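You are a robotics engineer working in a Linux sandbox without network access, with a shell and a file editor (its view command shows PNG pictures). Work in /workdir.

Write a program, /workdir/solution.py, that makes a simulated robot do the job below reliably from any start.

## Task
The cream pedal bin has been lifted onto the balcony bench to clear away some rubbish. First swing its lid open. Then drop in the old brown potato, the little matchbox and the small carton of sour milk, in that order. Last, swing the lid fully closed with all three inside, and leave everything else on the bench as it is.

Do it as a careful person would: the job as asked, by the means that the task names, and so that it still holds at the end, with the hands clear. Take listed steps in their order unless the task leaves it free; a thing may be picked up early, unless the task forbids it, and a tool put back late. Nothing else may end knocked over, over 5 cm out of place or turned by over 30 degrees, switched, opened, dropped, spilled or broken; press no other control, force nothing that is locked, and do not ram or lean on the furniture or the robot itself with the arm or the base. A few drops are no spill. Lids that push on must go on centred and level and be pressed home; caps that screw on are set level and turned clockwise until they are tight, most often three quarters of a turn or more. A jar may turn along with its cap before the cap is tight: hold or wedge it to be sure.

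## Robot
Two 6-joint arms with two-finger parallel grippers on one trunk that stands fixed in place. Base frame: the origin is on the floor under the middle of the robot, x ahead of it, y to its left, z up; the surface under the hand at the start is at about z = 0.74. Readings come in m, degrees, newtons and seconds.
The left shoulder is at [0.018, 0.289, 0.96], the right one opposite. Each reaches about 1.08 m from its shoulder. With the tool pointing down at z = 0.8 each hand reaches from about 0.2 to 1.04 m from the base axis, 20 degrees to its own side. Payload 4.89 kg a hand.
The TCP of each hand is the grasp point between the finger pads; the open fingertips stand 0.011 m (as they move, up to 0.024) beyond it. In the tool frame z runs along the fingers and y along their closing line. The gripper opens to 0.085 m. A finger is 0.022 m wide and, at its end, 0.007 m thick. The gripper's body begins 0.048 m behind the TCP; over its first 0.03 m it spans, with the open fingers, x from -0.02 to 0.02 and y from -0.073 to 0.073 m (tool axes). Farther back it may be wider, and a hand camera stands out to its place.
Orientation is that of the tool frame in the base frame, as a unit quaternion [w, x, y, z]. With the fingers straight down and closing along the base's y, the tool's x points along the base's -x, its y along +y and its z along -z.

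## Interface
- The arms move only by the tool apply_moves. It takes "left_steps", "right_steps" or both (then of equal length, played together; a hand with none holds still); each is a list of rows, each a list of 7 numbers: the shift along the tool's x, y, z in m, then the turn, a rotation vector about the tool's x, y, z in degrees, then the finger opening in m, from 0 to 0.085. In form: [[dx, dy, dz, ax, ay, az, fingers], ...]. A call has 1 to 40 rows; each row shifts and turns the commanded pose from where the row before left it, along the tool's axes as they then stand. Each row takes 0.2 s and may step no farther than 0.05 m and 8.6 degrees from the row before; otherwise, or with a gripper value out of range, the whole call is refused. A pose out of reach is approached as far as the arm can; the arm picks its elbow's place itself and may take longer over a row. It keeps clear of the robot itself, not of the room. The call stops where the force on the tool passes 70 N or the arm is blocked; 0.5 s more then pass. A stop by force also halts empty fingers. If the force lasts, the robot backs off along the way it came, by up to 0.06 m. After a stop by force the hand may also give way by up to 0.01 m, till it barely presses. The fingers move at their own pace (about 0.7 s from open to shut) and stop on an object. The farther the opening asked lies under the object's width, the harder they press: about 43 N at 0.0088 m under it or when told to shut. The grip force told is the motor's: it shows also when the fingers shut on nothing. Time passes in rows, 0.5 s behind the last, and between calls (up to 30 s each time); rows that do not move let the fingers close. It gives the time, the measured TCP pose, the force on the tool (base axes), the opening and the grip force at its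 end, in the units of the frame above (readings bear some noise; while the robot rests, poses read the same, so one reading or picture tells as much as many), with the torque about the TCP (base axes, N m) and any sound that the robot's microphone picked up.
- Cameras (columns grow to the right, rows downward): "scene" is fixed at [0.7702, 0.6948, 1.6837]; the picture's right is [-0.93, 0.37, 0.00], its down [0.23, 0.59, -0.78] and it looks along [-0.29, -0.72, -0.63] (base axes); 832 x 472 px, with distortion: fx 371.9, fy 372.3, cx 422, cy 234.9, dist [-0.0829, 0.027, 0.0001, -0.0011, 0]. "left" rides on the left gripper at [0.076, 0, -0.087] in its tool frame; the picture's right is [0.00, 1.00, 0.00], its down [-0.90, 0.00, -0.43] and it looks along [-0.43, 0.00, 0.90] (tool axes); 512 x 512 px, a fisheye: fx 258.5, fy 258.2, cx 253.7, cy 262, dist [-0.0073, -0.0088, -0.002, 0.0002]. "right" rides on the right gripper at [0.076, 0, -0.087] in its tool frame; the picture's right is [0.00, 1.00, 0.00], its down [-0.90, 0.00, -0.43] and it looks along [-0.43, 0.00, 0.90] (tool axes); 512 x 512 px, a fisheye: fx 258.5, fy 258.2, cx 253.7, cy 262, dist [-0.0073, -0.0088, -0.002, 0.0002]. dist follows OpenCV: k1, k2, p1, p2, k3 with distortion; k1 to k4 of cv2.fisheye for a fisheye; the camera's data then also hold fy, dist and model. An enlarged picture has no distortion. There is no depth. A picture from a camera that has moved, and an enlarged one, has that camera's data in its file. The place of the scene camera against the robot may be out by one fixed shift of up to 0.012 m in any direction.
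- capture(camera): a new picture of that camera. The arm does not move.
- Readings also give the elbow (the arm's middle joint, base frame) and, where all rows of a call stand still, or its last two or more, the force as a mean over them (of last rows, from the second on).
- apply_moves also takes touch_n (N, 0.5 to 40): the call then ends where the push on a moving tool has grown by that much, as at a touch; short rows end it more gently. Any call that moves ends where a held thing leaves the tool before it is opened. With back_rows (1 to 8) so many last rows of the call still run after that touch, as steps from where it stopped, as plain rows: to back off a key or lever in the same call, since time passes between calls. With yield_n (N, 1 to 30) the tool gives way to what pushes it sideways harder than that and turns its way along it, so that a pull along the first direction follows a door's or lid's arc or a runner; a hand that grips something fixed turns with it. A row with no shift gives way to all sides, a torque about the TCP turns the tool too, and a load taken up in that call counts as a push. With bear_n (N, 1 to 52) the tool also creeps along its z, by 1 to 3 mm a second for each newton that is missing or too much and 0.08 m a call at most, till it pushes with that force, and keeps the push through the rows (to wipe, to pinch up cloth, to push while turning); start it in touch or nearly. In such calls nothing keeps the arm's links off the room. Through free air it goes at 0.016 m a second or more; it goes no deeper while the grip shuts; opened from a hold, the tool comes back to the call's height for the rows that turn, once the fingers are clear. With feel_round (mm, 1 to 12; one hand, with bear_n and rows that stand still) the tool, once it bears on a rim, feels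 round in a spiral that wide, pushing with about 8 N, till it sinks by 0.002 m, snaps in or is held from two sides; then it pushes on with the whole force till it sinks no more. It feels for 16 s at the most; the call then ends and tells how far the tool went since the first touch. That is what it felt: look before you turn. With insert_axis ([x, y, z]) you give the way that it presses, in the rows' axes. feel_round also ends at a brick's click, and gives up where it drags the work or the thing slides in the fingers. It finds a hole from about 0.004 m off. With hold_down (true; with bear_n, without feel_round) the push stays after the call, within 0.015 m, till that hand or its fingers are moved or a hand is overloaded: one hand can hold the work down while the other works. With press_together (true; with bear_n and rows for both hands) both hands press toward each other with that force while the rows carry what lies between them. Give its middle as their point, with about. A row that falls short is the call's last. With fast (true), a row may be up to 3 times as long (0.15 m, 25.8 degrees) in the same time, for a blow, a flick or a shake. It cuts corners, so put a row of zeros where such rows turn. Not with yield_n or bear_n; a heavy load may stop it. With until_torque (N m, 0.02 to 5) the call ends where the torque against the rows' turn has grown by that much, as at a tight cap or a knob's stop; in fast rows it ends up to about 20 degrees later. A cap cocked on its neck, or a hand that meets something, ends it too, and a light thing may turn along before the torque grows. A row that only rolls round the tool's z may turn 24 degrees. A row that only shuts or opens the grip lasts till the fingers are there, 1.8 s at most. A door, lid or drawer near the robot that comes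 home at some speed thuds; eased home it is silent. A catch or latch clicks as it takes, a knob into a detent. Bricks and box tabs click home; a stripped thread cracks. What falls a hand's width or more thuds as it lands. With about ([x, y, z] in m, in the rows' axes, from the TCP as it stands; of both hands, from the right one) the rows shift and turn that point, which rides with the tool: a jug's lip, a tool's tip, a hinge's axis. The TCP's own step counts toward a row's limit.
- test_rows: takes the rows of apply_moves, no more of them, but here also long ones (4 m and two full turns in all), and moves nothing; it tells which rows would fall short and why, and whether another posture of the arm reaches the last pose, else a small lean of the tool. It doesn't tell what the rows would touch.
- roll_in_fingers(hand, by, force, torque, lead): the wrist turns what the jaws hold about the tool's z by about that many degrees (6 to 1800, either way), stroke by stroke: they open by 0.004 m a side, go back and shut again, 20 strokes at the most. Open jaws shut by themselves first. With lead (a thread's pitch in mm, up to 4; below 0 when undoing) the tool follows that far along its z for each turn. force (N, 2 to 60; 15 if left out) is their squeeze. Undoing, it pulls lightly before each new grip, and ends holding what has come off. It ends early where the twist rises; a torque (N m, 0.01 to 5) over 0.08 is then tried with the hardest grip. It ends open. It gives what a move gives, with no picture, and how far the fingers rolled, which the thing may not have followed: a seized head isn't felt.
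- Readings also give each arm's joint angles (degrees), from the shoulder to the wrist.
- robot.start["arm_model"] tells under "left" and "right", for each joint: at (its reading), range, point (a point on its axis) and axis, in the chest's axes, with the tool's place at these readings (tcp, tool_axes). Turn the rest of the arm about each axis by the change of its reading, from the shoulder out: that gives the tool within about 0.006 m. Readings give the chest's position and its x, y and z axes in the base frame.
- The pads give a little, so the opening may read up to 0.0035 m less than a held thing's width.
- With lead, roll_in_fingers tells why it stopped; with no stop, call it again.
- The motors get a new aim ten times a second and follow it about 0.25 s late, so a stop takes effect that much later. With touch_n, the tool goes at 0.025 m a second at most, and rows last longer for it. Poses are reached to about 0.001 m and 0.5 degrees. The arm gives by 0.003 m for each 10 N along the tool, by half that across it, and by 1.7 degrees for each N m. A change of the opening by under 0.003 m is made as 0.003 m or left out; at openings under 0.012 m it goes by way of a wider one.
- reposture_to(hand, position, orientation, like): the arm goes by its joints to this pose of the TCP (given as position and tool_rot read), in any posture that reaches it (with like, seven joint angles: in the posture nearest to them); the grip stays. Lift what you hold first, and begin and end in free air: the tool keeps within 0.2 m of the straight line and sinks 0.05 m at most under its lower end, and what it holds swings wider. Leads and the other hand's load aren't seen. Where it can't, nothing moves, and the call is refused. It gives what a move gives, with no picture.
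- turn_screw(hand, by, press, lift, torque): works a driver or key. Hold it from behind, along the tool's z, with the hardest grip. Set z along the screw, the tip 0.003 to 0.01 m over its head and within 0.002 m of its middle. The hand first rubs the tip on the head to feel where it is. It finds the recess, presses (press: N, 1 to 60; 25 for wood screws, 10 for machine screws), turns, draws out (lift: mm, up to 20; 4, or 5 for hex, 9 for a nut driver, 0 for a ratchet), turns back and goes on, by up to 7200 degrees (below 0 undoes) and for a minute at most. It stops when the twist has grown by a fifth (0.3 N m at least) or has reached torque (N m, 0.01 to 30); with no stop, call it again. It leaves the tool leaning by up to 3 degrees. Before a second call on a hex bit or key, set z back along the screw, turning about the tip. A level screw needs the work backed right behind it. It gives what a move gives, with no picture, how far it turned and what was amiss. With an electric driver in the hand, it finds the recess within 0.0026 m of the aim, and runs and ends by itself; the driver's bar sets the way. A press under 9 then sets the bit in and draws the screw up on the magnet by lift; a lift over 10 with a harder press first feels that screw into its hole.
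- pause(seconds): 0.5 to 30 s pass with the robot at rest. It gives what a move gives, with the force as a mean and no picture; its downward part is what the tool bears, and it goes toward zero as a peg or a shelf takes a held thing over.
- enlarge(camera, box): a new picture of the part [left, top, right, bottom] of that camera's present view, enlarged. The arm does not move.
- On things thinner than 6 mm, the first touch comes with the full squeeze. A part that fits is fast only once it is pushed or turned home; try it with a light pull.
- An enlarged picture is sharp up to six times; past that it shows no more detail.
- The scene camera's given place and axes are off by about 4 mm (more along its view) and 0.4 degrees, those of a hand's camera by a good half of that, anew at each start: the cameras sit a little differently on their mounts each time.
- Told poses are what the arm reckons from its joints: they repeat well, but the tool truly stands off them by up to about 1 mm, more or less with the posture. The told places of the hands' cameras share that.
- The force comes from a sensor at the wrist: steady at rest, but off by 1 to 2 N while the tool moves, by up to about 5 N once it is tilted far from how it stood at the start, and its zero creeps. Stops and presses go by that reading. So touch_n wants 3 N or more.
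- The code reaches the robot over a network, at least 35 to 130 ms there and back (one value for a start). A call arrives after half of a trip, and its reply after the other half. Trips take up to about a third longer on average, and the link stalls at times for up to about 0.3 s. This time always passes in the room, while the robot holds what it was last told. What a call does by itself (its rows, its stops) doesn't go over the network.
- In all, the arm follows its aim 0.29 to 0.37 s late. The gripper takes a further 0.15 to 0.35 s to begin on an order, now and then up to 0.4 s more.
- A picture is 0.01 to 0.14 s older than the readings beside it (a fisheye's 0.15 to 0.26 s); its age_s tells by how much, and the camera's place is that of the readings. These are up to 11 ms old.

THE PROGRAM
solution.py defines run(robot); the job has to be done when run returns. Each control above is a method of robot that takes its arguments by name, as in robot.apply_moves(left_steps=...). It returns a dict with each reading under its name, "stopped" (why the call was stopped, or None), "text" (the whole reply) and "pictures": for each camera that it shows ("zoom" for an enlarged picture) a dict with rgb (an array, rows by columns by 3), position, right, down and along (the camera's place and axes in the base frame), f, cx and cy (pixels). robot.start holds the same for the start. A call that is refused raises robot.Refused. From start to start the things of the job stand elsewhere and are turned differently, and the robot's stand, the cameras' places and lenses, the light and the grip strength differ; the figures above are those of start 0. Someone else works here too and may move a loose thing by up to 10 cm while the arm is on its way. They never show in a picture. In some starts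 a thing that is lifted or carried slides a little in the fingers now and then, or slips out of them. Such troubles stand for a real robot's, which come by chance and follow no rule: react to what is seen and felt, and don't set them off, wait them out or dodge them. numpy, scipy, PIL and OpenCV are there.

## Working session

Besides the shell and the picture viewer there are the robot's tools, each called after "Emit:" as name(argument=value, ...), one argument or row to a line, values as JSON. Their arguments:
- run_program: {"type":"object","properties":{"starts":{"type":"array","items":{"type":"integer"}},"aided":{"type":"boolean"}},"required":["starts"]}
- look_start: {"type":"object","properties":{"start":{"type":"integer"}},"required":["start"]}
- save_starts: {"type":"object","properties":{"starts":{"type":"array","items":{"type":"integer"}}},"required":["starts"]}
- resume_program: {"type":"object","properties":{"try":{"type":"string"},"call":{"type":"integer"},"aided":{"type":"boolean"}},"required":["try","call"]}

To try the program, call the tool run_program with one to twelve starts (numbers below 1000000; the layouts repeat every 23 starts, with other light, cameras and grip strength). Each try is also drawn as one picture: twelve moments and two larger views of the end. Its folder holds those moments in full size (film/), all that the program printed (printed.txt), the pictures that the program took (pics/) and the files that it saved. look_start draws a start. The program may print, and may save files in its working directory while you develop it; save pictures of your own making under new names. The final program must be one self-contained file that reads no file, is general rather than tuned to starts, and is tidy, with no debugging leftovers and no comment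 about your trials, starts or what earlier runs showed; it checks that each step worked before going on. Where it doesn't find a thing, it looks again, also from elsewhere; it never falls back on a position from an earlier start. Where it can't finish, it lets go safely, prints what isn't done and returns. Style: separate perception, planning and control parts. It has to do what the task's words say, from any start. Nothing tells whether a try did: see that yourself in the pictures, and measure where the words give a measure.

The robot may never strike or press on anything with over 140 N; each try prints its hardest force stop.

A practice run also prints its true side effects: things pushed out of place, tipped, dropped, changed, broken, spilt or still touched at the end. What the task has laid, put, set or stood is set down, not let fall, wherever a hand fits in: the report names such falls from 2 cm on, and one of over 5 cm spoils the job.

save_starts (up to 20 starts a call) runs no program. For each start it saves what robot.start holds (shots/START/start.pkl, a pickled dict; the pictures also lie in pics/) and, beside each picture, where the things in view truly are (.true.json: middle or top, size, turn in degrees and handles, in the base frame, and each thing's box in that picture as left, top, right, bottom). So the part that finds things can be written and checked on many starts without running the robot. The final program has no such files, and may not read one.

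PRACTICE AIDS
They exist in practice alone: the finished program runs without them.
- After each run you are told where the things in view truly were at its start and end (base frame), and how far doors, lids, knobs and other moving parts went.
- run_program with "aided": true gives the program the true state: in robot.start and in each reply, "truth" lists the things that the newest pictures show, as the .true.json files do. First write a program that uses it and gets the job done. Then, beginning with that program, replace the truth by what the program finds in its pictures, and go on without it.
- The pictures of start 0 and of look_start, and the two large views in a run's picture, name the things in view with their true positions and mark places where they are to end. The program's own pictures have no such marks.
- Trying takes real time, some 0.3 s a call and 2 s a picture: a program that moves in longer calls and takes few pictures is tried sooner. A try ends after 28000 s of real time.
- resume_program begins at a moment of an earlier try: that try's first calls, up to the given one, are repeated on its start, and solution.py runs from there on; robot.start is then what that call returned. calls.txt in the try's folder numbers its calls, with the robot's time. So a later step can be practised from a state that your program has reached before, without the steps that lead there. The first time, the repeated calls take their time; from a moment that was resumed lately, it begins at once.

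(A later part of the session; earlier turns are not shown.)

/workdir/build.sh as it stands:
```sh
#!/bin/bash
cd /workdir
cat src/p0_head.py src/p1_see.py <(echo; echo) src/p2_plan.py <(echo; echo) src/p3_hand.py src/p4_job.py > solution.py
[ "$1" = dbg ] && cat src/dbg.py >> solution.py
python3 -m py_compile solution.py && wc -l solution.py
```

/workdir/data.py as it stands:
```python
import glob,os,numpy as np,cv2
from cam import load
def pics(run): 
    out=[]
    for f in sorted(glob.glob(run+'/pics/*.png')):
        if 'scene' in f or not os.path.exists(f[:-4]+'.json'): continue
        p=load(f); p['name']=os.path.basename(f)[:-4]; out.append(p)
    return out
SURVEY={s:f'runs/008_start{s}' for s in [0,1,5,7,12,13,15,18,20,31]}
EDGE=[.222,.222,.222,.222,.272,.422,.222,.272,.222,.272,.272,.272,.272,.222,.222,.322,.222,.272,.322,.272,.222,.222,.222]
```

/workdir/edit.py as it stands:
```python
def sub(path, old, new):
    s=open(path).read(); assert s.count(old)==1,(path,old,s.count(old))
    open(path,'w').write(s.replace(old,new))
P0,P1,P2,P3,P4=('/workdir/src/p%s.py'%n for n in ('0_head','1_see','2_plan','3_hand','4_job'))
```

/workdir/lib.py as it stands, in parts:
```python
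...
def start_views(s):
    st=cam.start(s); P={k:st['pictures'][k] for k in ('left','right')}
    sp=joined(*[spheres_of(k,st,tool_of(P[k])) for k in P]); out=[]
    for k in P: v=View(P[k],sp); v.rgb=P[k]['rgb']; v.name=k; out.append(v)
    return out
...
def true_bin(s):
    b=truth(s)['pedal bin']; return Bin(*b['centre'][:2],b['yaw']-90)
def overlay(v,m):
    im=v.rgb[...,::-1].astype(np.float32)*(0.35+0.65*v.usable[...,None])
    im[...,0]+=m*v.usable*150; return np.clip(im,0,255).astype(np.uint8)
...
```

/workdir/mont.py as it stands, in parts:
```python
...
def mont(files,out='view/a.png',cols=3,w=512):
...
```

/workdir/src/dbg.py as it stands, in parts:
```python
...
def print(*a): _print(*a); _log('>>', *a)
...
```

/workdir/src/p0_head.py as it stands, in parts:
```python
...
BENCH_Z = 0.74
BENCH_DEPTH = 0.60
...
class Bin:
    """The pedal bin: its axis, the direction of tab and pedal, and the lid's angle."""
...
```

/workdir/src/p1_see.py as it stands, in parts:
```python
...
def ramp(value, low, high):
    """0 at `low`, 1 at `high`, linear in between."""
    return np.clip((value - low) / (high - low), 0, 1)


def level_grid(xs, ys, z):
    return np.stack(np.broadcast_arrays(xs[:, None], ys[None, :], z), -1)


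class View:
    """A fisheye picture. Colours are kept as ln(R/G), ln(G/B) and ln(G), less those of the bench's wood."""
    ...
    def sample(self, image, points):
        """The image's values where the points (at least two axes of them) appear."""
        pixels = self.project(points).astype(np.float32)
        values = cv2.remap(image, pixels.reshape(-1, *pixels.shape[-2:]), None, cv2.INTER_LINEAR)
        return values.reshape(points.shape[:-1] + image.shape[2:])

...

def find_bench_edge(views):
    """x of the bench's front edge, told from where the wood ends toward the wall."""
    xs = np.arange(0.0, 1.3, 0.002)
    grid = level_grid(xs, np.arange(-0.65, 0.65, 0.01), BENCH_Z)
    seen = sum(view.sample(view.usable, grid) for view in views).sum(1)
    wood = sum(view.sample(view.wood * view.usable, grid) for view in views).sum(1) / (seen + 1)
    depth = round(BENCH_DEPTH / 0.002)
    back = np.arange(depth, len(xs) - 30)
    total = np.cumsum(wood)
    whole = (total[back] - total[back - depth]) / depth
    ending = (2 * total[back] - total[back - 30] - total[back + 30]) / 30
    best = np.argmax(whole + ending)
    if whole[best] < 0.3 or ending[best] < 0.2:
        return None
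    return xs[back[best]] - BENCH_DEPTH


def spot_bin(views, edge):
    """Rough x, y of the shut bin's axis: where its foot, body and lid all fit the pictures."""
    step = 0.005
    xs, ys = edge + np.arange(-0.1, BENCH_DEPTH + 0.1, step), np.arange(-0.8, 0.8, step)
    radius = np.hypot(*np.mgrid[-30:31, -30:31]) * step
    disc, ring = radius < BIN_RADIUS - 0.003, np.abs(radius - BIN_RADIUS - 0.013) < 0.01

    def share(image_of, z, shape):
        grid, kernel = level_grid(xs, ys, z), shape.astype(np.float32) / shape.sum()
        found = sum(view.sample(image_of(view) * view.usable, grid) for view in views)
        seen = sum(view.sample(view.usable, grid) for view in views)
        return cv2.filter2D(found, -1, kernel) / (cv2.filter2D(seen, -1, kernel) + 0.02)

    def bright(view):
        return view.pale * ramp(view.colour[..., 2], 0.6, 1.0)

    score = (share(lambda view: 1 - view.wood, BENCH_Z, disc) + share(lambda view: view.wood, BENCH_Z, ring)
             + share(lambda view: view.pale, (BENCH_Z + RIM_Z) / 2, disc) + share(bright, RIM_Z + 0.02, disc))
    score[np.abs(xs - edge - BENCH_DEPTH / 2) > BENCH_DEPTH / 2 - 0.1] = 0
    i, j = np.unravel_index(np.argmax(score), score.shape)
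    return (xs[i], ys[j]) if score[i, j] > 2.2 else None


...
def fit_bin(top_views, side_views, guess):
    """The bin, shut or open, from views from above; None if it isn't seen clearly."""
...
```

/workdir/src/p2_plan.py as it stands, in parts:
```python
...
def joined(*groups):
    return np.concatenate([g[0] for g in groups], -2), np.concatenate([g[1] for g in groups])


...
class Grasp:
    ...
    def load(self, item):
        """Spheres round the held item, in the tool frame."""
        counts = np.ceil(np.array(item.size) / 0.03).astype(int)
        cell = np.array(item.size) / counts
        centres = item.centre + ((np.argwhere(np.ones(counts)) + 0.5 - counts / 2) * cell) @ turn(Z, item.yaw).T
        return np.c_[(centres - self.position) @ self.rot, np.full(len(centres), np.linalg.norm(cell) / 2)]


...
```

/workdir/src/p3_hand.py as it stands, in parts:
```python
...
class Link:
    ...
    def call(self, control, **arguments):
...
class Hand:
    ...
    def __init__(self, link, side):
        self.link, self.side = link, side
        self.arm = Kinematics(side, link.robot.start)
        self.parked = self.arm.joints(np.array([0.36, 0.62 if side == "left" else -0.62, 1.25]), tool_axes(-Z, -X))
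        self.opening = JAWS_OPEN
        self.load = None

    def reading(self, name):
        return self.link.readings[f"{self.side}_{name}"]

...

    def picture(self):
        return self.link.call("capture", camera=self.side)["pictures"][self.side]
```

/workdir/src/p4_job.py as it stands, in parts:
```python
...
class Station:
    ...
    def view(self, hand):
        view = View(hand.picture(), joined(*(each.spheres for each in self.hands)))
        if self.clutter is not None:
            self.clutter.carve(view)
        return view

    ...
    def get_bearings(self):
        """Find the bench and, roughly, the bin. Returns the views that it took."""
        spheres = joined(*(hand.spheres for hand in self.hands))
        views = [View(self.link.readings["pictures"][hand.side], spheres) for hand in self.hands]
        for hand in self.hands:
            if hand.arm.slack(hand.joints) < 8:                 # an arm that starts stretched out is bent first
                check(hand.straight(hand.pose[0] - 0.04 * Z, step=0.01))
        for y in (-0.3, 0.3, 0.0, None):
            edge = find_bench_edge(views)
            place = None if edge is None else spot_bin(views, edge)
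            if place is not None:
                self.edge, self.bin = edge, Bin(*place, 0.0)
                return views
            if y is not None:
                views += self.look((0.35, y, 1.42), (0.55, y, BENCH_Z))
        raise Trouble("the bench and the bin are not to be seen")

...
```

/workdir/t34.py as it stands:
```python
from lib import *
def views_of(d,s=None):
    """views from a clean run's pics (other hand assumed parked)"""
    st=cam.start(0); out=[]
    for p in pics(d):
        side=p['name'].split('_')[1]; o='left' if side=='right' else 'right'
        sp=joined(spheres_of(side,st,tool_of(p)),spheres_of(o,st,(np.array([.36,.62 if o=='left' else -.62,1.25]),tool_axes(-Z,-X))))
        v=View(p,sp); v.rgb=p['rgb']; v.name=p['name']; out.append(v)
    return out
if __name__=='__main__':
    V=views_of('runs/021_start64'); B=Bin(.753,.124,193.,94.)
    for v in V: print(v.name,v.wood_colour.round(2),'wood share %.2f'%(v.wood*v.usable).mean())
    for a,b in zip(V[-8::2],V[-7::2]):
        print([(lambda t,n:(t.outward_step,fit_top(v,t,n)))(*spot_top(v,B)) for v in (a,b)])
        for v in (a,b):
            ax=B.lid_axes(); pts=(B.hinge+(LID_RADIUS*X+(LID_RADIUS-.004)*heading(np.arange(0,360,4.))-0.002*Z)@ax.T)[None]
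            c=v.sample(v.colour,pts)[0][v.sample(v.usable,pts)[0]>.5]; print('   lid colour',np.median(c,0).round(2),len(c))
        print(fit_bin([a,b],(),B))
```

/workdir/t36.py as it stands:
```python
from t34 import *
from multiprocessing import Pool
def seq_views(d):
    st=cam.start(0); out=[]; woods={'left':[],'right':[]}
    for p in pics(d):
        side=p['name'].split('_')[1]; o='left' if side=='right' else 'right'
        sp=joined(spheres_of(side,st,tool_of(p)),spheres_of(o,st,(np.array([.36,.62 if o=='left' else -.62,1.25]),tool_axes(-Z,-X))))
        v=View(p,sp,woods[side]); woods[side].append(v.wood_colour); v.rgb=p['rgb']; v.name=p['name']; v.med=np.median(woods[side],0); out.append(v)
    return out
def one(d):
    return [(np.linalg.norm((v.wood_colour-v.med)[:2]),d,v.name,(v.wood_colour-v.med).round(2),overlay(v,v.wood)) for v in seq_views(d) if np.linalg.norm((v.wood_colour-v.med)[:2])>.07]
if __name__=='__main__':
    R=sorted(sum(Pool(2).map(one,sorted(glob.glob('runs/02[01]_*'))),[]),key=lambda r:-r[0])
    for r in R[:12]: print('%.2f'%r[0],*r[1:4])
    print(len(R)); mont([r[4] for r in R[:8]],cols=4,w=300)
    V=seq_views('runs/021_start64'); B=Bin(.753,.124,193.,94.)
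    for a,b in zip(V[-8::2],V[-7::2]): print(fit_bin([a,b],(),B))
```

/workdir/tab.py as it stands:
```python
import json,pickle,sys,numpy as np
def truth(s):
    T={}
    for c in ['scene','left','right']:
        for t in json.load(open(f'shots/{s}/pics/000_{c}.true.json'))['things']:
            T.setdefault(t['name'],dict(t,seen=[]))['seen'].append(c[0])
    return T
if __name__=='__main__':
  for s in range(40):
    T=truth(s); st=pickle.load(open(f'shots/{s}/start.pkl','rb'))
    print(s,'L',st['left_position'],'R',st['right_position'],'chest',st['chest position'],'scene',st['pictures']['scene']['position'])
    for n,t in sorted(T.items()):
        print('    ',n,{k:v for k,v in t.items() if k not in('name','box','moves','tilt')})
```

View /workdir/view/a.png

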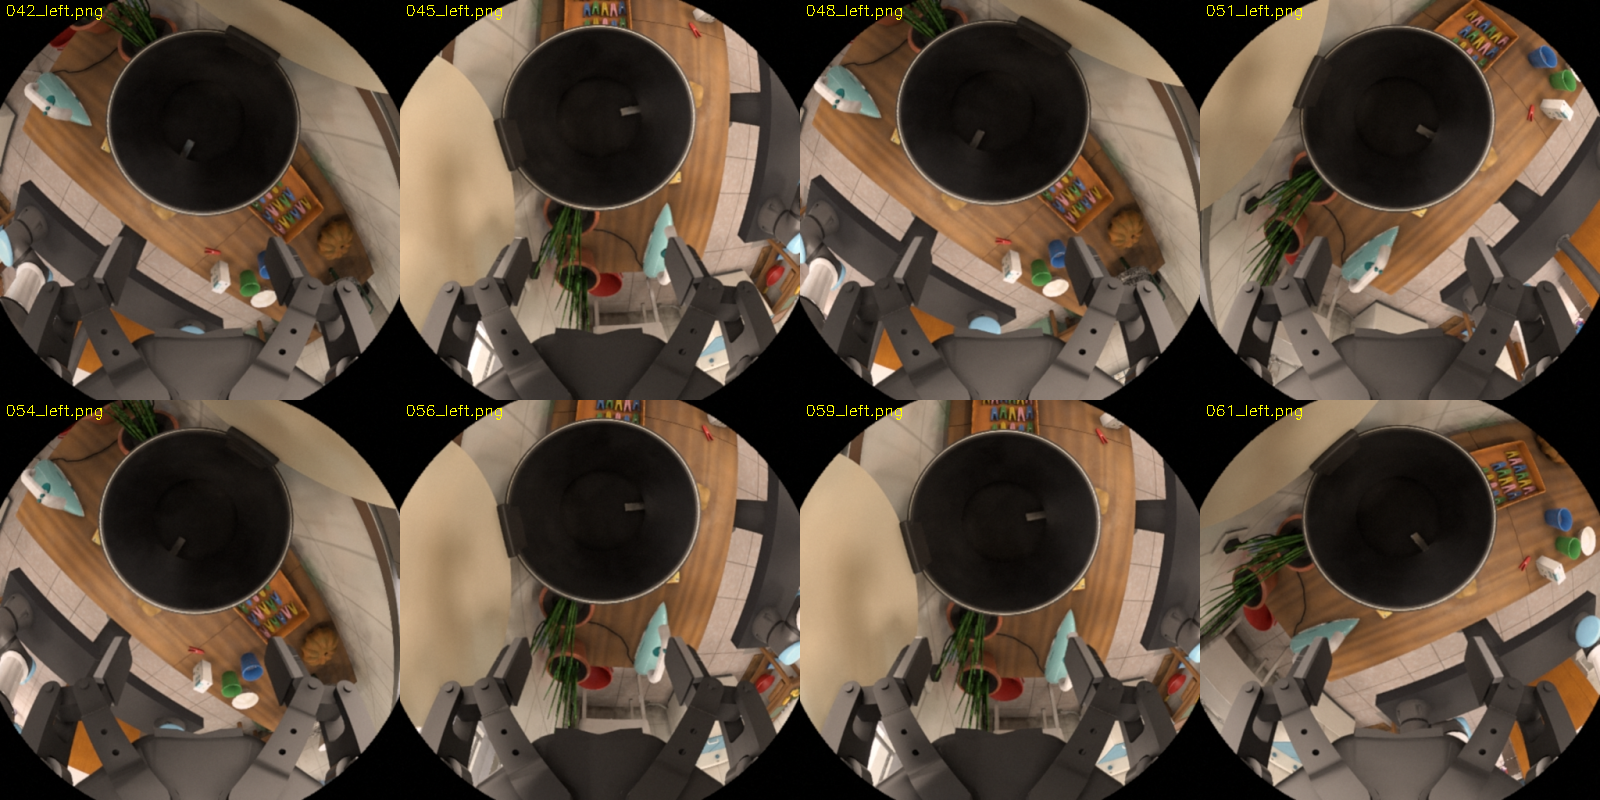

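```bash
cd /workdir && cat > t37.py <<'E'
from t36 import *
def one(d):
    out=[]
    for v,o in zip(seq_views(d),views_of(d)):
        dev=np.linalg.norm((v.wood_colour-o.wood_colour)[:2])
        if dev>.02: out.append((dev,d,v.name,o.wood_colour.round(2),v.wood_colour.round(2),np.vstack([overlay(o,o.wood),overlay(v,v.wood)])))
    return out
if __name__=='__main__':
    R=sorted(sum(Pool(2).map(one,sorted(glob.glob('runs/02[01]_*'))),[]),key=lambda r:-r[0])
    for r in R[:14]: print('%.2f'%r[0],*r[1:5])
    print(len(R)); mont([r[5] for r in R if '64' not in r[1]][:6],cols=6,w=256)
    V=seq_views('runs/021_start64'); B=Bin(.753,.124,193.,94.)
    for a,b in zip(V[-8::2],V[-7::2]): print(fit_bin([a,b],(),B))
    for s in range(1000,1020):
        V=start_views(s); e=find_bench_edge(V); p=e and spot_bin(V,e); b=truth(s).get('pedal bin')
        print(s,V[0].wood_colour.round(2),V[1].wood_colour.round(2),e and round(e-EDGE[s%23],3),p and b and np.round(np.subtract(p,b['centre'][:2]),3))
E
python3 t37.py
```

```text
0.12 runs/021_start58 058_left [0.16 0.37 4.98] [0.23 0.28 4.46]
0.12 runs/020_start56 064_right [0.18 0.4  4.85] [0.24 0.3  4.58]
0.11 runs/020_start52 060_right [0.19 0.39 5.16] [0.3  0.35 4.34]
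0.11 runs/021_start61 057_right [0.15 0.31 5.06] [0.23 0.24 4.53]
0.09 runs/020_start46 060_left [0.18 0.46 4.81] [0.24 0.39 4.39]
0.09 runs/020_start49 055_left [0.21 0.45 4.36] [0.29 0.4  4.49]
0.09 runs/021_start61 027_left [0.23 0.3  4.38] [0.19 0.22 4.45]
0.08 runs/021_start61 129_left [0.22 0.3  4.42] [0.19 0.23 4.45]
0.08 runs/020_start51 060_left [0.28 0.38 4.73] [0.26 0.31 4.72]
0.06 runs/020_start54 109_left [0.26 0.28 4.69] [0.29 0.34 4.59]
0.06 runs/021_start61 066_right [0.25 0.28 4.56] [0.23 0.23 4.58]
0.05 runs/020_start53 113_right [0.27 0.32 4.3 ] [0.31 0.36 4.48]
0.05 runs/021_start61 111_right [0.25 0.27 4.56] [0.23 0.23 4.54]
0.05 runs/021_start63 066_left [0.23 0.35 4.71] [0.21 0.3  4.65]
55
Bin(x=np.float64(0.7543132484282338), y=np.float64(0.12451831435829452), facing=np.float64(192.5), lid=94.0)
Bin(x=np.float64(0.754753204865355), y=np.float64(0.12481216581233884), facing=np.float64(192.5), lid=94.0)
Bin(x=np.float64(0.7541751664837879), y=np.float64(0.12447684435594075), facing=np.float64(192.5), lid=94.0)
Bin(x=np.float64(0.7549282755401672), y=np.float64(0.12452772062343187), facing=np.float64(192.5), lid=94.0)
1000 [0.3  0.4  4.41] [0.33 0.42 4.19] -0.008 [-0.007 -0.004]
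1001 [0.3  0.42 4.49] [0.29 0.41 4.68] -0.002 [-0.002  0.003]
1002 [0.3  0.36 4.37] [0.35 0.4  4.24] -0.008 [-0.003 -0.002]
1003 [0.34 0.43 4.33] [0.3 0.4 4.4] -0.006 [-0.008 -0.001]
1004 [0.35 0.42 4.45] [0.32 0.38 4.53] -0.004 [-0.002 -0.006]
1005 [0.23 0.29 4.75] [0.25 0.31 4.63] -0.002 [-0.001 -0.002]
1006 [0.28 0.3  4.71] [0.27 0.31 4.81] -0.144 [-0.049 -0.007]
1007 [0.24 0.27 4.83] [0.22 0.28 4.6 ] -0.002 [-0.023 -0.004]
1008 [0.27 0.33 4.6 ] [0.3  0.34 4.63] 0.002 [0.003 0.   ]
1009 [0.31 0.44 4.24] [0.33 0.45 4.28] 0.0 [-0.003  0.   ]
1010 [0.27 0.32 4.21] [0.29 0.31 4.48] -0.002 [-0.004  0.004]
1011 [0.32 0.43 4.22] [0.36 0.43 4.44] -0.004 [-0.005 -0.002]
1012 [0.25 0.27 4.78] [0.26 0.28 4.58] -0.008 [-0.001 -0.006]
1013 [0.32 0.39 4.54] [0.32 0.39 4.38] -0.006 [0.003 0.001]
1014 [0.31 0.41 4.38] [0.28 0.4  4.26] 0.0 [-0.001  0.001]
1015 [0.25 0.3  4.33] [0.22 0.27 4.47] 0.0 [-0.003 -0.004]
1016 [0.32 0.41 4.47] [0.3  0.39 4.27] -0.014 [-0.006 -0.002]
1017 [0.26 0.3  4.81] [0.25 0.27 4.79] -0.146 [-0.012 -0.003]
1018 [0.25 0.3  4.78] [0.2  0.27 4.8 ] 0.0 [ 0.008 -0.005]
1019 [0.33 0.36 4.39] [0.28 0.34 4.17] -0.004 [-0.004  0.   ]
```

View /workdir/view/a.png

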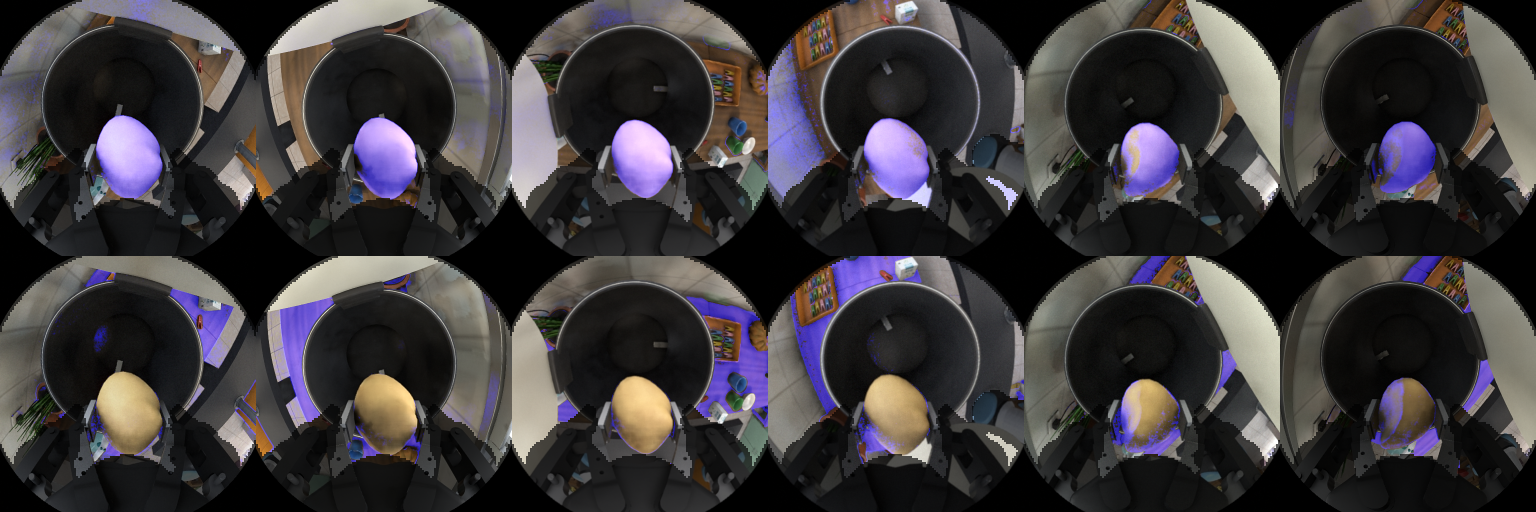

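```bash
cd /workdir && cat > t38.py <<'E'
from lib import *
import sys
ims=[]
for s in map(int,sys.argv[1:]):
    V=start_views(s); ims+=[np.ascontiguousarray(V[0].rgb[...,::-1])]+[overlay(v,v.wood) for v in V]
    xs=np.arange(0.1,1.1,0.04); grid=level_grid(xs,np.arange(-.65,.65,.01),BENCH_Z)
    print(s,EDGE[s%23],np.round(10*sum(v.sample(v.wood*v.usable,grid) for v in V).sum(1)/(sum(v.sample(v.usable,grid) for v in V).sum(1)+1)).astype(int))
mont(ims,cols=3,w=420)
E
python3 t38.py 1006 1017
```

```text
1006 0.272 [ 0  0  1  1  4 10  9  8  8  8  7  7  8  7  7  6  3  2  3  4  1  0  0  0
  0]
1017 0.422 [ 0  0  0  0  3  3  3  8 10  9  9  7  7  8  8  8  8  7  7  6  4  3  3  3
  1]
```

View /workdir/view/a.png

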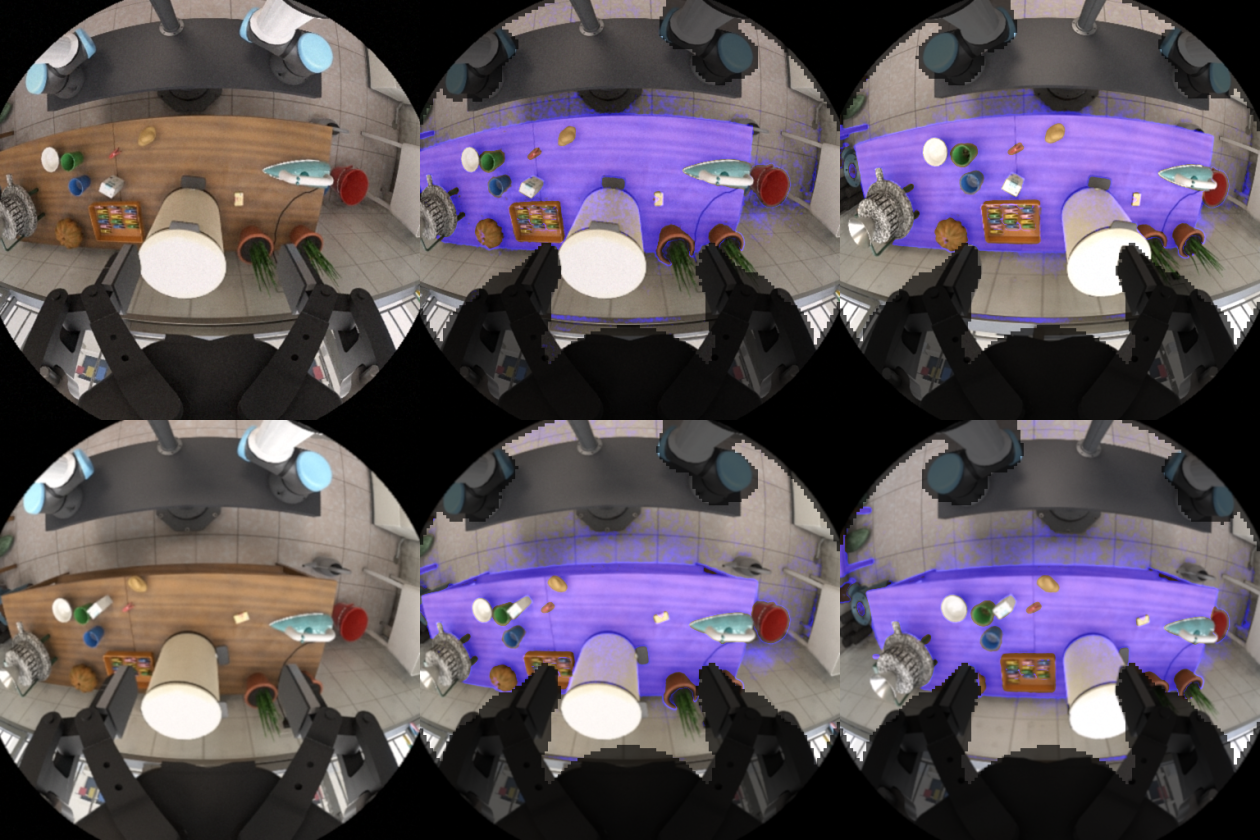

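Emit:
save_starts(
  starts=[1020,1021,1022,1023,1024,1025,1026,1027,1028,1029,1030,1031,1032,1033,1034,1035,1036,1037,1038,1039],
)

```text
shots/1020: start.pkl, pics/000_scene.true.json, pics/000_right.true.json, pics/000_left.true.json
shots/1021: start.pkl, pics/000_scene.true.json, pics/000_right.true.json, pics/000_left.true.json
shots/1022: start.pkl, pics/000_scene.true.json, pics/000_right.true.json, pics/000_left.true.json
shots/1023: start.pkl, pics/000_scene.true.json, pics/000_right.true.json, pics/000_left.true.json
shots/1024: start.pkl, pics/000_scene.true.json, pics/000_right.true.json, pics/000_left.true.json
shots/1025: start.pkl, pics/000_scene.true.json, pics/000_right.true.json, pics/000_left.true.json
shots/1026: start.pkl, pics/000_scene.true.json, pics/000_right.true.json, pics/000_left.true.json
shots/1027: start.pkl, pics/000_scene.true.json, pics/000_right.true.json, pics/000_left.true.json
shots/1028: start.pkl, pics/000_scene.true.json, pics/000_right.true.json, pics/000_left.true.json
shots/1029: start.pkl, pics/000_scene.true.json, pics/000_right.true.json, pics/000_left.true.json
shots/1030: start.pkl, pics/000_scene.true.json, pics/000_right.true.json, pics/000_left.true.json
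shots/1031: start.pkl, pics/000_scene.true.json, pics/000_right.true.json, pics/000_left.true.json
shots/1032: start.pkl, pics/000_scene.true.json, pics/000_right.true.json, pics/000_left.true.json
shots/1033: start.pkl, pics/000_scene.true.json, pics/000_right.true.json, pics/000_left.true.json
shots/1034: start.pkl, pics/000_scene.true.json, pics/000_right.true.json, pics/000_left.true.json
shots/1035: start.pkl, pics/000_scene.true.json, pics/000_right.true.json, pics/000_left.true.json
shots/1036: start.pkl, pics/000_scene.true.json, pics/000_right.true.json, pics/000_left.true.json
shots/1037: start.pkl, pics/000_scene.true.json, pics/000_right.true.json, pics/000_left.true.json
shots/1038: start.pkl, pics/000_scene.true.json, pics/000_right.true.json, pics/000_left.true.json
shots/1039: start.pkl, pics/000_scene.true.json, pics/000_right.true.json, pics/000_left.true.json
```

Emit:
save_starts(
  starts=[1040,1041,1042,1043,1044,1045,1046,1047,1048,1049,1050,1051,1052,1053,1054,1055,1056,1057,1058,1059],
)

```text
shots/1040: start.pkl, pics/000_scene.true.json, pics/000_right.true.json, pics/000_left.true.json
shots/1041: start.pkl, pics/000_scene.true.json, pics/000_right.true.json, pics/000_left.true.json
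shots/1042: start.pkl, pics/000_scene.true.json, pics/000_right.true.json, pics/000_left.true.json
shots/1043: start.pkl, pics/000_scene.true.json, pics/000_right.true.json, pics/000_left.true.json
shots/1044: start.pkl, pics/000_scene.true.json, pics/000_right.true.json, pics/000_left.true.json
shots/1045: start.pkl, pics/000_scene.true.json, pics/000_right.true.json, pics/000_left.true.json
shots/1046: start.pkl, pics/000_scene.true.json, pics/000_right.true.json, pics/000_left.true.json
shots/1047: start.pkl, pics/000_scene.true.json, pics/000_right.true.json, pics/000_left.true.json
shots/1048: start.pkl, pics/000_scene.true.json, pics/000_right.true.json, pics/000_left.true.json
shots/1049: start.pkl, pics/000_scene.true.json, pics/000_right.true.json, pics/000_left.true.json
shots/1050: start.pkl, pics/000_scene.true.json, pics/000_right.true.json, pics/000_left.true.json
shots/1051: start.pkl, pics/000_scene.true.json, pics/000_right.true.json, pics/000_left.true.json
shots/1052: start.pkl, pics/000_scene.true.json, pics/000_right.true.json, pics/000_left.true.json
shots/1053: start.pkl, pics/000_scene.true.json, pics/000_right.true.json, pics/000_left.true.json
shots/1054: start.pkl, pics/000_scene.true.json, pics/000_right.true.json, pics/000_left.true.json
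shots/1055: start.pkl, pics/000_scene.true.json, pics/000_right.true.json, pics/000_left.true.json
shots/1056: start.pkl, pics/000_scene.true.json, pics/000_right.true.json, pics/000_left.true.json
shots/1057: start.pkl, pics/000_scene.true.json, pics/000_right.true.json, pics/000_left.true.json
shots/1058: start.pkl, pics/000_scene.true.json, pics/000_right.true.json, pics/000_left.true.json
shots/1059: start.pkl, pics/000_scene.true.json, pics/000_right.true.json, pics/000_left.true.json
```

Emit:
save_starts(
  starts=[1060,1061,1062,1063,1064,1065,1066,1067,1068,1069,1070,1071,1072,1073,1074,1075,1076,1077,1078,1079],
)

```text
shots/1060: start.pkl, pics/000_scene.true.json, pics/000_right.true.json, pics/000_left.true.json
shots/1061: start.pkl, pics/000_scene.true.json, pics/000_right.true.json, pics/000_left.true.json
shots/1062: start.pkl, pics/000_scene.true.json, pics/000_right.true.json, pics/000_left.true.json
shots/1063: start.pkl, pics/000_scene.true.json, pics/000_right.true.json, pics/000_left.true.json
shots/1064: start.pkl, pics/000_scene.true.json, pics/000_right.true.json, pics/000_left.true.json
shots/1065: start.pkl, pics/000_scene.true.json, pics/000_right.true.json, pics/000_left.true.json
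shots/1066: start.pkl, pics/000_scene.true.json, pics/000_right.true.json, pics/000_left.true.json
shots/1067: start.pkl, pics/000_scene.true.json, pics/000_right.true.json, pics/000_left.true.json
shots/1068: start.pkl, pics/000_scene.true.json, pics/000_right.true.json, pics/000_left.true.json
shots/1069: start.pkl, pics/000_scene.true.json, pics/000_right.true.json, pics/000_left.true.json
shots/1070: start.pkl, pics/000_scene.true.json, pics/000_right.true.json, pics/000_left.true.json
shots/1071: start.pkl, pics/000_scene.true.json, pics/000_right.true.json, pics/000_left.true.json
shots/1072: start.pkl, pics/000_scene.true.json, pics/000_right.true.json, pics/000_left.true.json
shots/1073: start.pkl, pics/000_scene.true.json, pics/000_right.true.json, pics/000_left.true.json
shots/1074: start.pkl, pics/000_scene.true.json, pics/000_right.true.json, pics/000_left.true.json
shots/1075: start.pkl, pics/000_scene.true.json, pics/000_right.true.json, pics/000_left.true.json
shots/1076: start.pkl, pics/000_scene.true.json, pics/000_right.true.json, pics/000_left.true.json
shots/1077: start.pkl, pics/000_scene.true.json, pics/000_right.true.json, pics/000_left.true.json
shots/1078: start.pkl, pics/000_scene.true.json, pics/000_right.true.json, pics/000_left.true.json
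shots/1079: start.pkl, pics/000_scene.true.json, pics/000_right.true.json, pics/000_left.true.json
```

Emit:
save_starts(
  starts=[1080,1081,1082,1083,1084,1085,1086,1087,1088,1089,1090,1091,1092,1093,1094,1095,1096,1097,1098,1099],
)

```text
shots/1080: start.pkl, pics/000_scene.true.json, pics/000_right.true.json, pics/000_left.true.json
shots/1081: start.pkl, pics/000_scene.true.json, pics/000_right.true.json, pics/000_left.true.json
shots/1082: start.pkl, pics/000_scene.true.json, pics/000_right.true.json, pics/000_left.true.json
shots/1083: start.pkl, pics/000_scene.true.json, pics/000_right.true.json, pics/000_left.true.json
shots/1084: start.pkl, pics/000_scene.true.json, pics/000_right.true.json, pics/000_left.true.json
shots/1085: start.pkl, pics/000_scene.true.json, pics/000_right.true.json, pics/000_left.true.json
shots/1086: start.pkl, pics/000_scene.true.json, pics/000_right.true.json, pics/000_left.true.json
shots/1087: start.pkl, pics/000_scene.true.json, pics/000_right.true.json, pics/000_left.true.json
shots/1088: start.pkl, pics/000_scene.true.json, pics/000_right.true.json, pics/000_left.true.json
shots/1089: start.pkl, pics/000_scene.true.json, pics/000_right.true.json, pics/000_left.true.json
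shots/1090: start.pkl, pics/000_scene.true.json, pics/000_right.true.json, pics/000_left.true.json
shots/1091: start.pkl, pics/000_scene.true.json, pics/000_right.true.json, pics/000_left.true.json
shots/1092: start.pkl, pics/000_scene.true.json, pics/000_right.true.json, pics/000_left.true.json
shots/1093: start.pkl, pics/000_scene.true.json, pics/000_right.true.json, pics/000_left.true.json
shots/1094: start.pkl, pics/000_scene.true.json, pics/000_right.true.json, pics/000_left.true.json
shots/1095: start.pkl, pics/000_scene.true.json, pics/000_right.true.json, pics/000_left.true.json
shots/1096: start.pkl, pics/000_scene.true.json, pics/000_right.true.json, pics/000_left.true.json
shots/1097: start.pkl, pics/000_scene.true.json, pics/000_right.true.json, pics/000_left.true.json
shots/1098: start.pkl, pics/000_scene.true.json, pics/000_right.true.json, pics/000_left.true.json
shots/1099: start.pkl, pics/000_scene.true.json, pics/000_right.true.json, pics/000_left.true.json
```

```bash
cd /workdir && cat > t39.py <<'E'
from lib import *
from multiprocessing import Pool
S=list(range(40))+list(range(1000,1100))
def old(views): return find_bench_edge(views)
def new(views):
    step=.002
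    xs = np.arange(0.0, 1.3, step)
    grid = level_grid(xs, np.arange(-0.65, 0.65, 0.01), BENCH_Z)
    def tight(v): return v.wood*ramp(np.abs(v.colour[...,0]),.11,.07)*v.usable
    seen = sum(view.sample(view.usable, grid) for view in views).sum(1)
    wood = sum(view.sample(tight(view), grid) for view in views).sum(1) / (seen + 1)
    total=np.cumsum(wood); depth=300
    front=np.arange(60,len(xs)-depth-30); back=front+depth
    def mean(a,b): return (total[b]-total[a])/(b-a)
    whole=mean(front,back); ending=mean(back-30,back)-mean(back,back+30); begin=mean(front+10,front+40)-mean(front-55,front-25)
    sc=whole+ending+begin; best=np.argmax(sc)
    far=sc[np.abs(front-front[best])>25].max()
    return xs[front[best]],whole[best],ending[best],begin[best],sc[best]-far
def one(s):
    V=start_views(s); e=EDGE[s%23]; o=old(V); n=new(V); r=[s,(o or 9)-e,n[0]-e,*n[1:]]
    p=spot_bin(V,n[0]); b=truth(s).get('pedal bin'); r.append(9 if p is None else np.linalg.norm(np.subtract(p,b['centre'][:2])))
    for v in V:
        g=level_grid(np.arange(.02,.14,.005),np.arange(-.15,.15,.005),.81); c=np.median(v.sample(v.colour,g).reshape(-1,3),0)
        r+=[*v.wood_colour,*c[:2]]
    return r
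if __name__=='__main__':
    R=np.array(Pool(2).map(one,S)); np.save('t39.npy',R); np.set_printoptions(precision=3,suppress=True,linewidth=200)
    print('old bad',R[np.abs(R[:,1])>.02][:,:2].tolist()); print('new bad',R[np.abs(R[:,2])>.012][:,[0,2]].round(3).tolist())
    print('bin bad',R[R[:,7]>.025][:,[0,7]].round(3).tolist())
    for i,n in enumerate('s old new whole ending begin margin bin wR wY wL plateR plateY'.split()): print(n,np.quantile(R[:,i],[0,.05,.5,.95,1]))
E
python3 t39.py
```

```text
old bad [[1006.0, -0.14400000000000002], [1017.0, -0.14599999999999996], [1063.0, -0.14599999999999996]]
new bad [[1.0, -0.012], [6.0, -0.012], [9.0, -0.012], [10.0, -0.012], [11.0, -0.012], [18.0, -0.012], [23.0, -0.012], [25.0, -0.012], [28.0, -0.014], [33.0, -0.012], [34.0, -0.016], [35.0, -0.016], [38.0, -0.02], [39.0, -0.012], [1000.0, -0.012], [1002.0, -0.012], [1004.0, -0.012], [1012.0, -0.012], [1016.0, -0.016], [1025.0, -0.014], [1031.0, -0.014], [1035.0, -0.012], [1037.0, -0.012], [1050.0, -0.014], [1058.0, -0.012], [1061.0, -0.012], [1067.0, -0.012], [1079.0, -0.012], [1086.0, -0.014], [1090.0, -0.014], [1092.0, -0.016], [1093.0, -0.014], [1098.0, -0.012]]
bin bad []
s [   0.      6.95 1029.5  1092.05 1099.  ]
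old [-0.146 -0.01  -0.004  0.002  0.008]
new [-0.02  -0.014 -0.008 -0.002  0.002]
whole [0.487 0.528 0.612 0.655 0.675]
ending [0.205 0.239 0.29  0.43  0.543]
begin [0.788 0.871 0.95  0.973 0.979]
margin [0.267 0.334 0.491 0.707 0.802]
bin [0.001 0.001 0.005 0.014 0.024]
wR [0.162 0.225 0.288 0.347 0.376]
wY [0.216 0.272 0.354 0.435 0.468]
wL [4.108 4.205 4.434 4.797 4.908]
plateR [-0.292 -0.286 -0.266 -0.219 -0.213]
plateY [-0.399 -0.387 -0.348 -0.288 -0.278]
```

```bash
cd /workdir && python3 - <<'E'
import sys; sys.path.insert(0,'/workdir')
from edit import *
s=open(P1).read()
a=s.index('def find_bench_edge'); b=s.index('def spot_bin')
s=s[:a]+'''def find_bench_edge(views):
    """x of the bench's front edge; None if the views show no bench.

    The wood's beginning tells it only roughly, as the bench's frame may show there. Its end tells it exactly.
    """
    step = 0.002
    xs = np.arange(0.0, 1.3, step)
    grid = level_grid(xs, np.arange(-0.65, 0.65, 0.01), BENCH_Z)
    seen = sum(view.sample(view.usable, grid) for view in views).sum(1) + 1
    fronts = np.flatnonzero((xs > 0.12) & (xs < 0.63))

    def share(image_of, start, end):
        """The image's mean between two distances behind each possible edge."""
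        total = np.cumsum(sum(view.sample(image_of(view) * view.usable, grid) for view in views).sum(1) / seen)
        return (total[fronts + round(end / step)] - total[fronts + round(start / step)]) * step / (end - start)

    def any_wood(view):
        return view.wood

    def sure_wood(view):
        return view.wood * ramp(np.abs(view.colour[..., 0]), 0.11, 0.07)

    whole = share(any_wood, 0.0, BENCH_DEPTH)
    beginning = share(sure_wood, 0.02, 0.08) - share(sure_wood, -0.11, -0.05)
    ending = share(any_wood, BENCH_DEPTH - 0.06, BENCH_DEPTH) - share(any_wood, BENCH_DEPTH, BENCH_DEPTH + 0.06)
    best = np.argmax(beginning + whole + ending)
    return xs[fronts[best]] if whole[best] > 0.3 and beginning[best] + ending[best] > 0.6 else None


'''+s[b:]
open(P1,'w').write(s)
sub(P3,'''        self.load = None

    def reading''','''        self.load = None
        self.woods = []                         # the bench's colour in each of its camera's pictures so far

    def reading''')
sub(P3,'''    def picture(self):
        return self.link.call("capture", camera=self.side)["pictures"][self.side]''','''    def view(self, robot_spheres, picture=None):
        """The hand camera's view: of the given picture, else of a new one."""
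        picture = picture or self.link.call("capture", camera=self.side)["pictures"][self.side]
        view = View(picture, robot_spheres, self.woods)
        self.woods.append(view.wood_colour)
        return view''')
sub(P4,'''view = View(hand.picture(), joined(*(each.spheres for each in self.hands)))''','''view = hand.view(joined(*(each.spheres for each in self.hands)))''')
sub(P4,'''views = [View(self.link.readings["pictures"][hand.side], spheres) for hand in self.hands]''','''views = [hand.view(spheres, self.link.readings["pictures"][hand.side]) for hand in self.hands]''')
E
python3 t39.py | head -5; python3 - <<'E'
import numpy as np
R=np.load('/workdir/t39.npy'); R=R[R[:,0]>=1000]; np.set_printoptions(precision=2,suppress=True)
for n,v in dict(washed=R[:,11]+R[:,12]+R[:,16]+R[:,17],warm=np.maximum(R[:,8]+R[:,9],R[:,13]+R[:,14]),cold=-np.minimum(R[:,8]+R[:,9],R[:,13]+R[:,14]),dark=-np.minimum(R[:,10],R[:,15]),bright=np.maximum(R[:,10],R[:,15]),sat=-(R[:,11]+R[:,12]+R[:,16]+R[:,17]),warmwashed=R[:,8]+R[:,9]+2*(R[:,11]+R[:,12])).items():
    i=np.argsort(-v)[:4]; print(n,[(int(R[k,0]),int(R[k,0])%23) for k in i],v[i])
E
cat sumlog.sh
```

```text
old bad []
new bad [[1.0, -0.012], [6.0, -0.012], [9.0, -0.012], [10.0, -0.012], [11.0, -0.012], [18.0, -0.012], [23.0, -0.012], [25.0, -0.012], [28.0, -0.014], [33.0, -0.012], [34.0, -0.016], [35.0, -0.016], [38.0, -0.02], [39.0, -0.012], [1000.0, -0.012], [1002.0, -0.012], [1004.0, -0.012], [1012.0, -0.012], [1016.0, -0.016], [1025.0, -0.014], [1031.0, -0.014], [1035.0, -0.012], [1037.0, -0.012], [1050.0, -0.014], [1058.0, -0.012], [1061.0, -0.012], [1067.0, -0.012], [1079.0, -0.012], [1086.0, -0.014], [1090.0, -0.014], [1092.0, -0.016], [1093.0, -0.014], [1098.0, -0.012]]
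bin bad []
s [   0.      6.95 1029.5  1092.05 1099.  ]
old [-0.016 -0.01  -0.004  0.     0.008]
washed [(1017, 5), (1052, 17), (1006, 17), (1099, 18)] [-1.01 -1.01 -1.02 -1.03]
warm [(1042, 7), (1011, 22), (1094, 13), (1043, 8)] [0.83 0.79 0.79 0.79]
cold [(1059, 1), (1083, 2), (1082, 1), (1078, 20)] [-0.36 -0.41 -0.44 -0.47]
dark [(1050, 15), (1085, 4), (1058, 0), (1021, 9)] [-4.05 -4.1  -4.11 -4.15]
bright [(1052, 17), (1099, 18), (1074, 16), (1046, 11)] [4.96 4.91 4.86 4.86]
sat [(1002, 13), (1011, 22), (1013, 1), (1057, 22)] [1.37 1.36 1.36 1.36]
warmwashed [(1049, 14), (1063, 5), (1070, 12), (1006, 17)] [-0.4  -0.41 -0.41 -0.43]
#!/bin/bash
# prints only the notable lines of a batch
for d in runs/$1_start*; do echo "== ${d#runs/} $(grep -c Grasp $d/log.txt) grasps $(grep cpu $d/log.txt)"; grep -E "MOVED|REJECT|NO WAY|>>|stopped|False|bin . None|tuple" $d/log.txt | grep -v ">> Done" | cut -c1-${2:-190}; done
```

```bash
cd /workdir && ./build.sh dbg
```

```text
1780 solution.py
```

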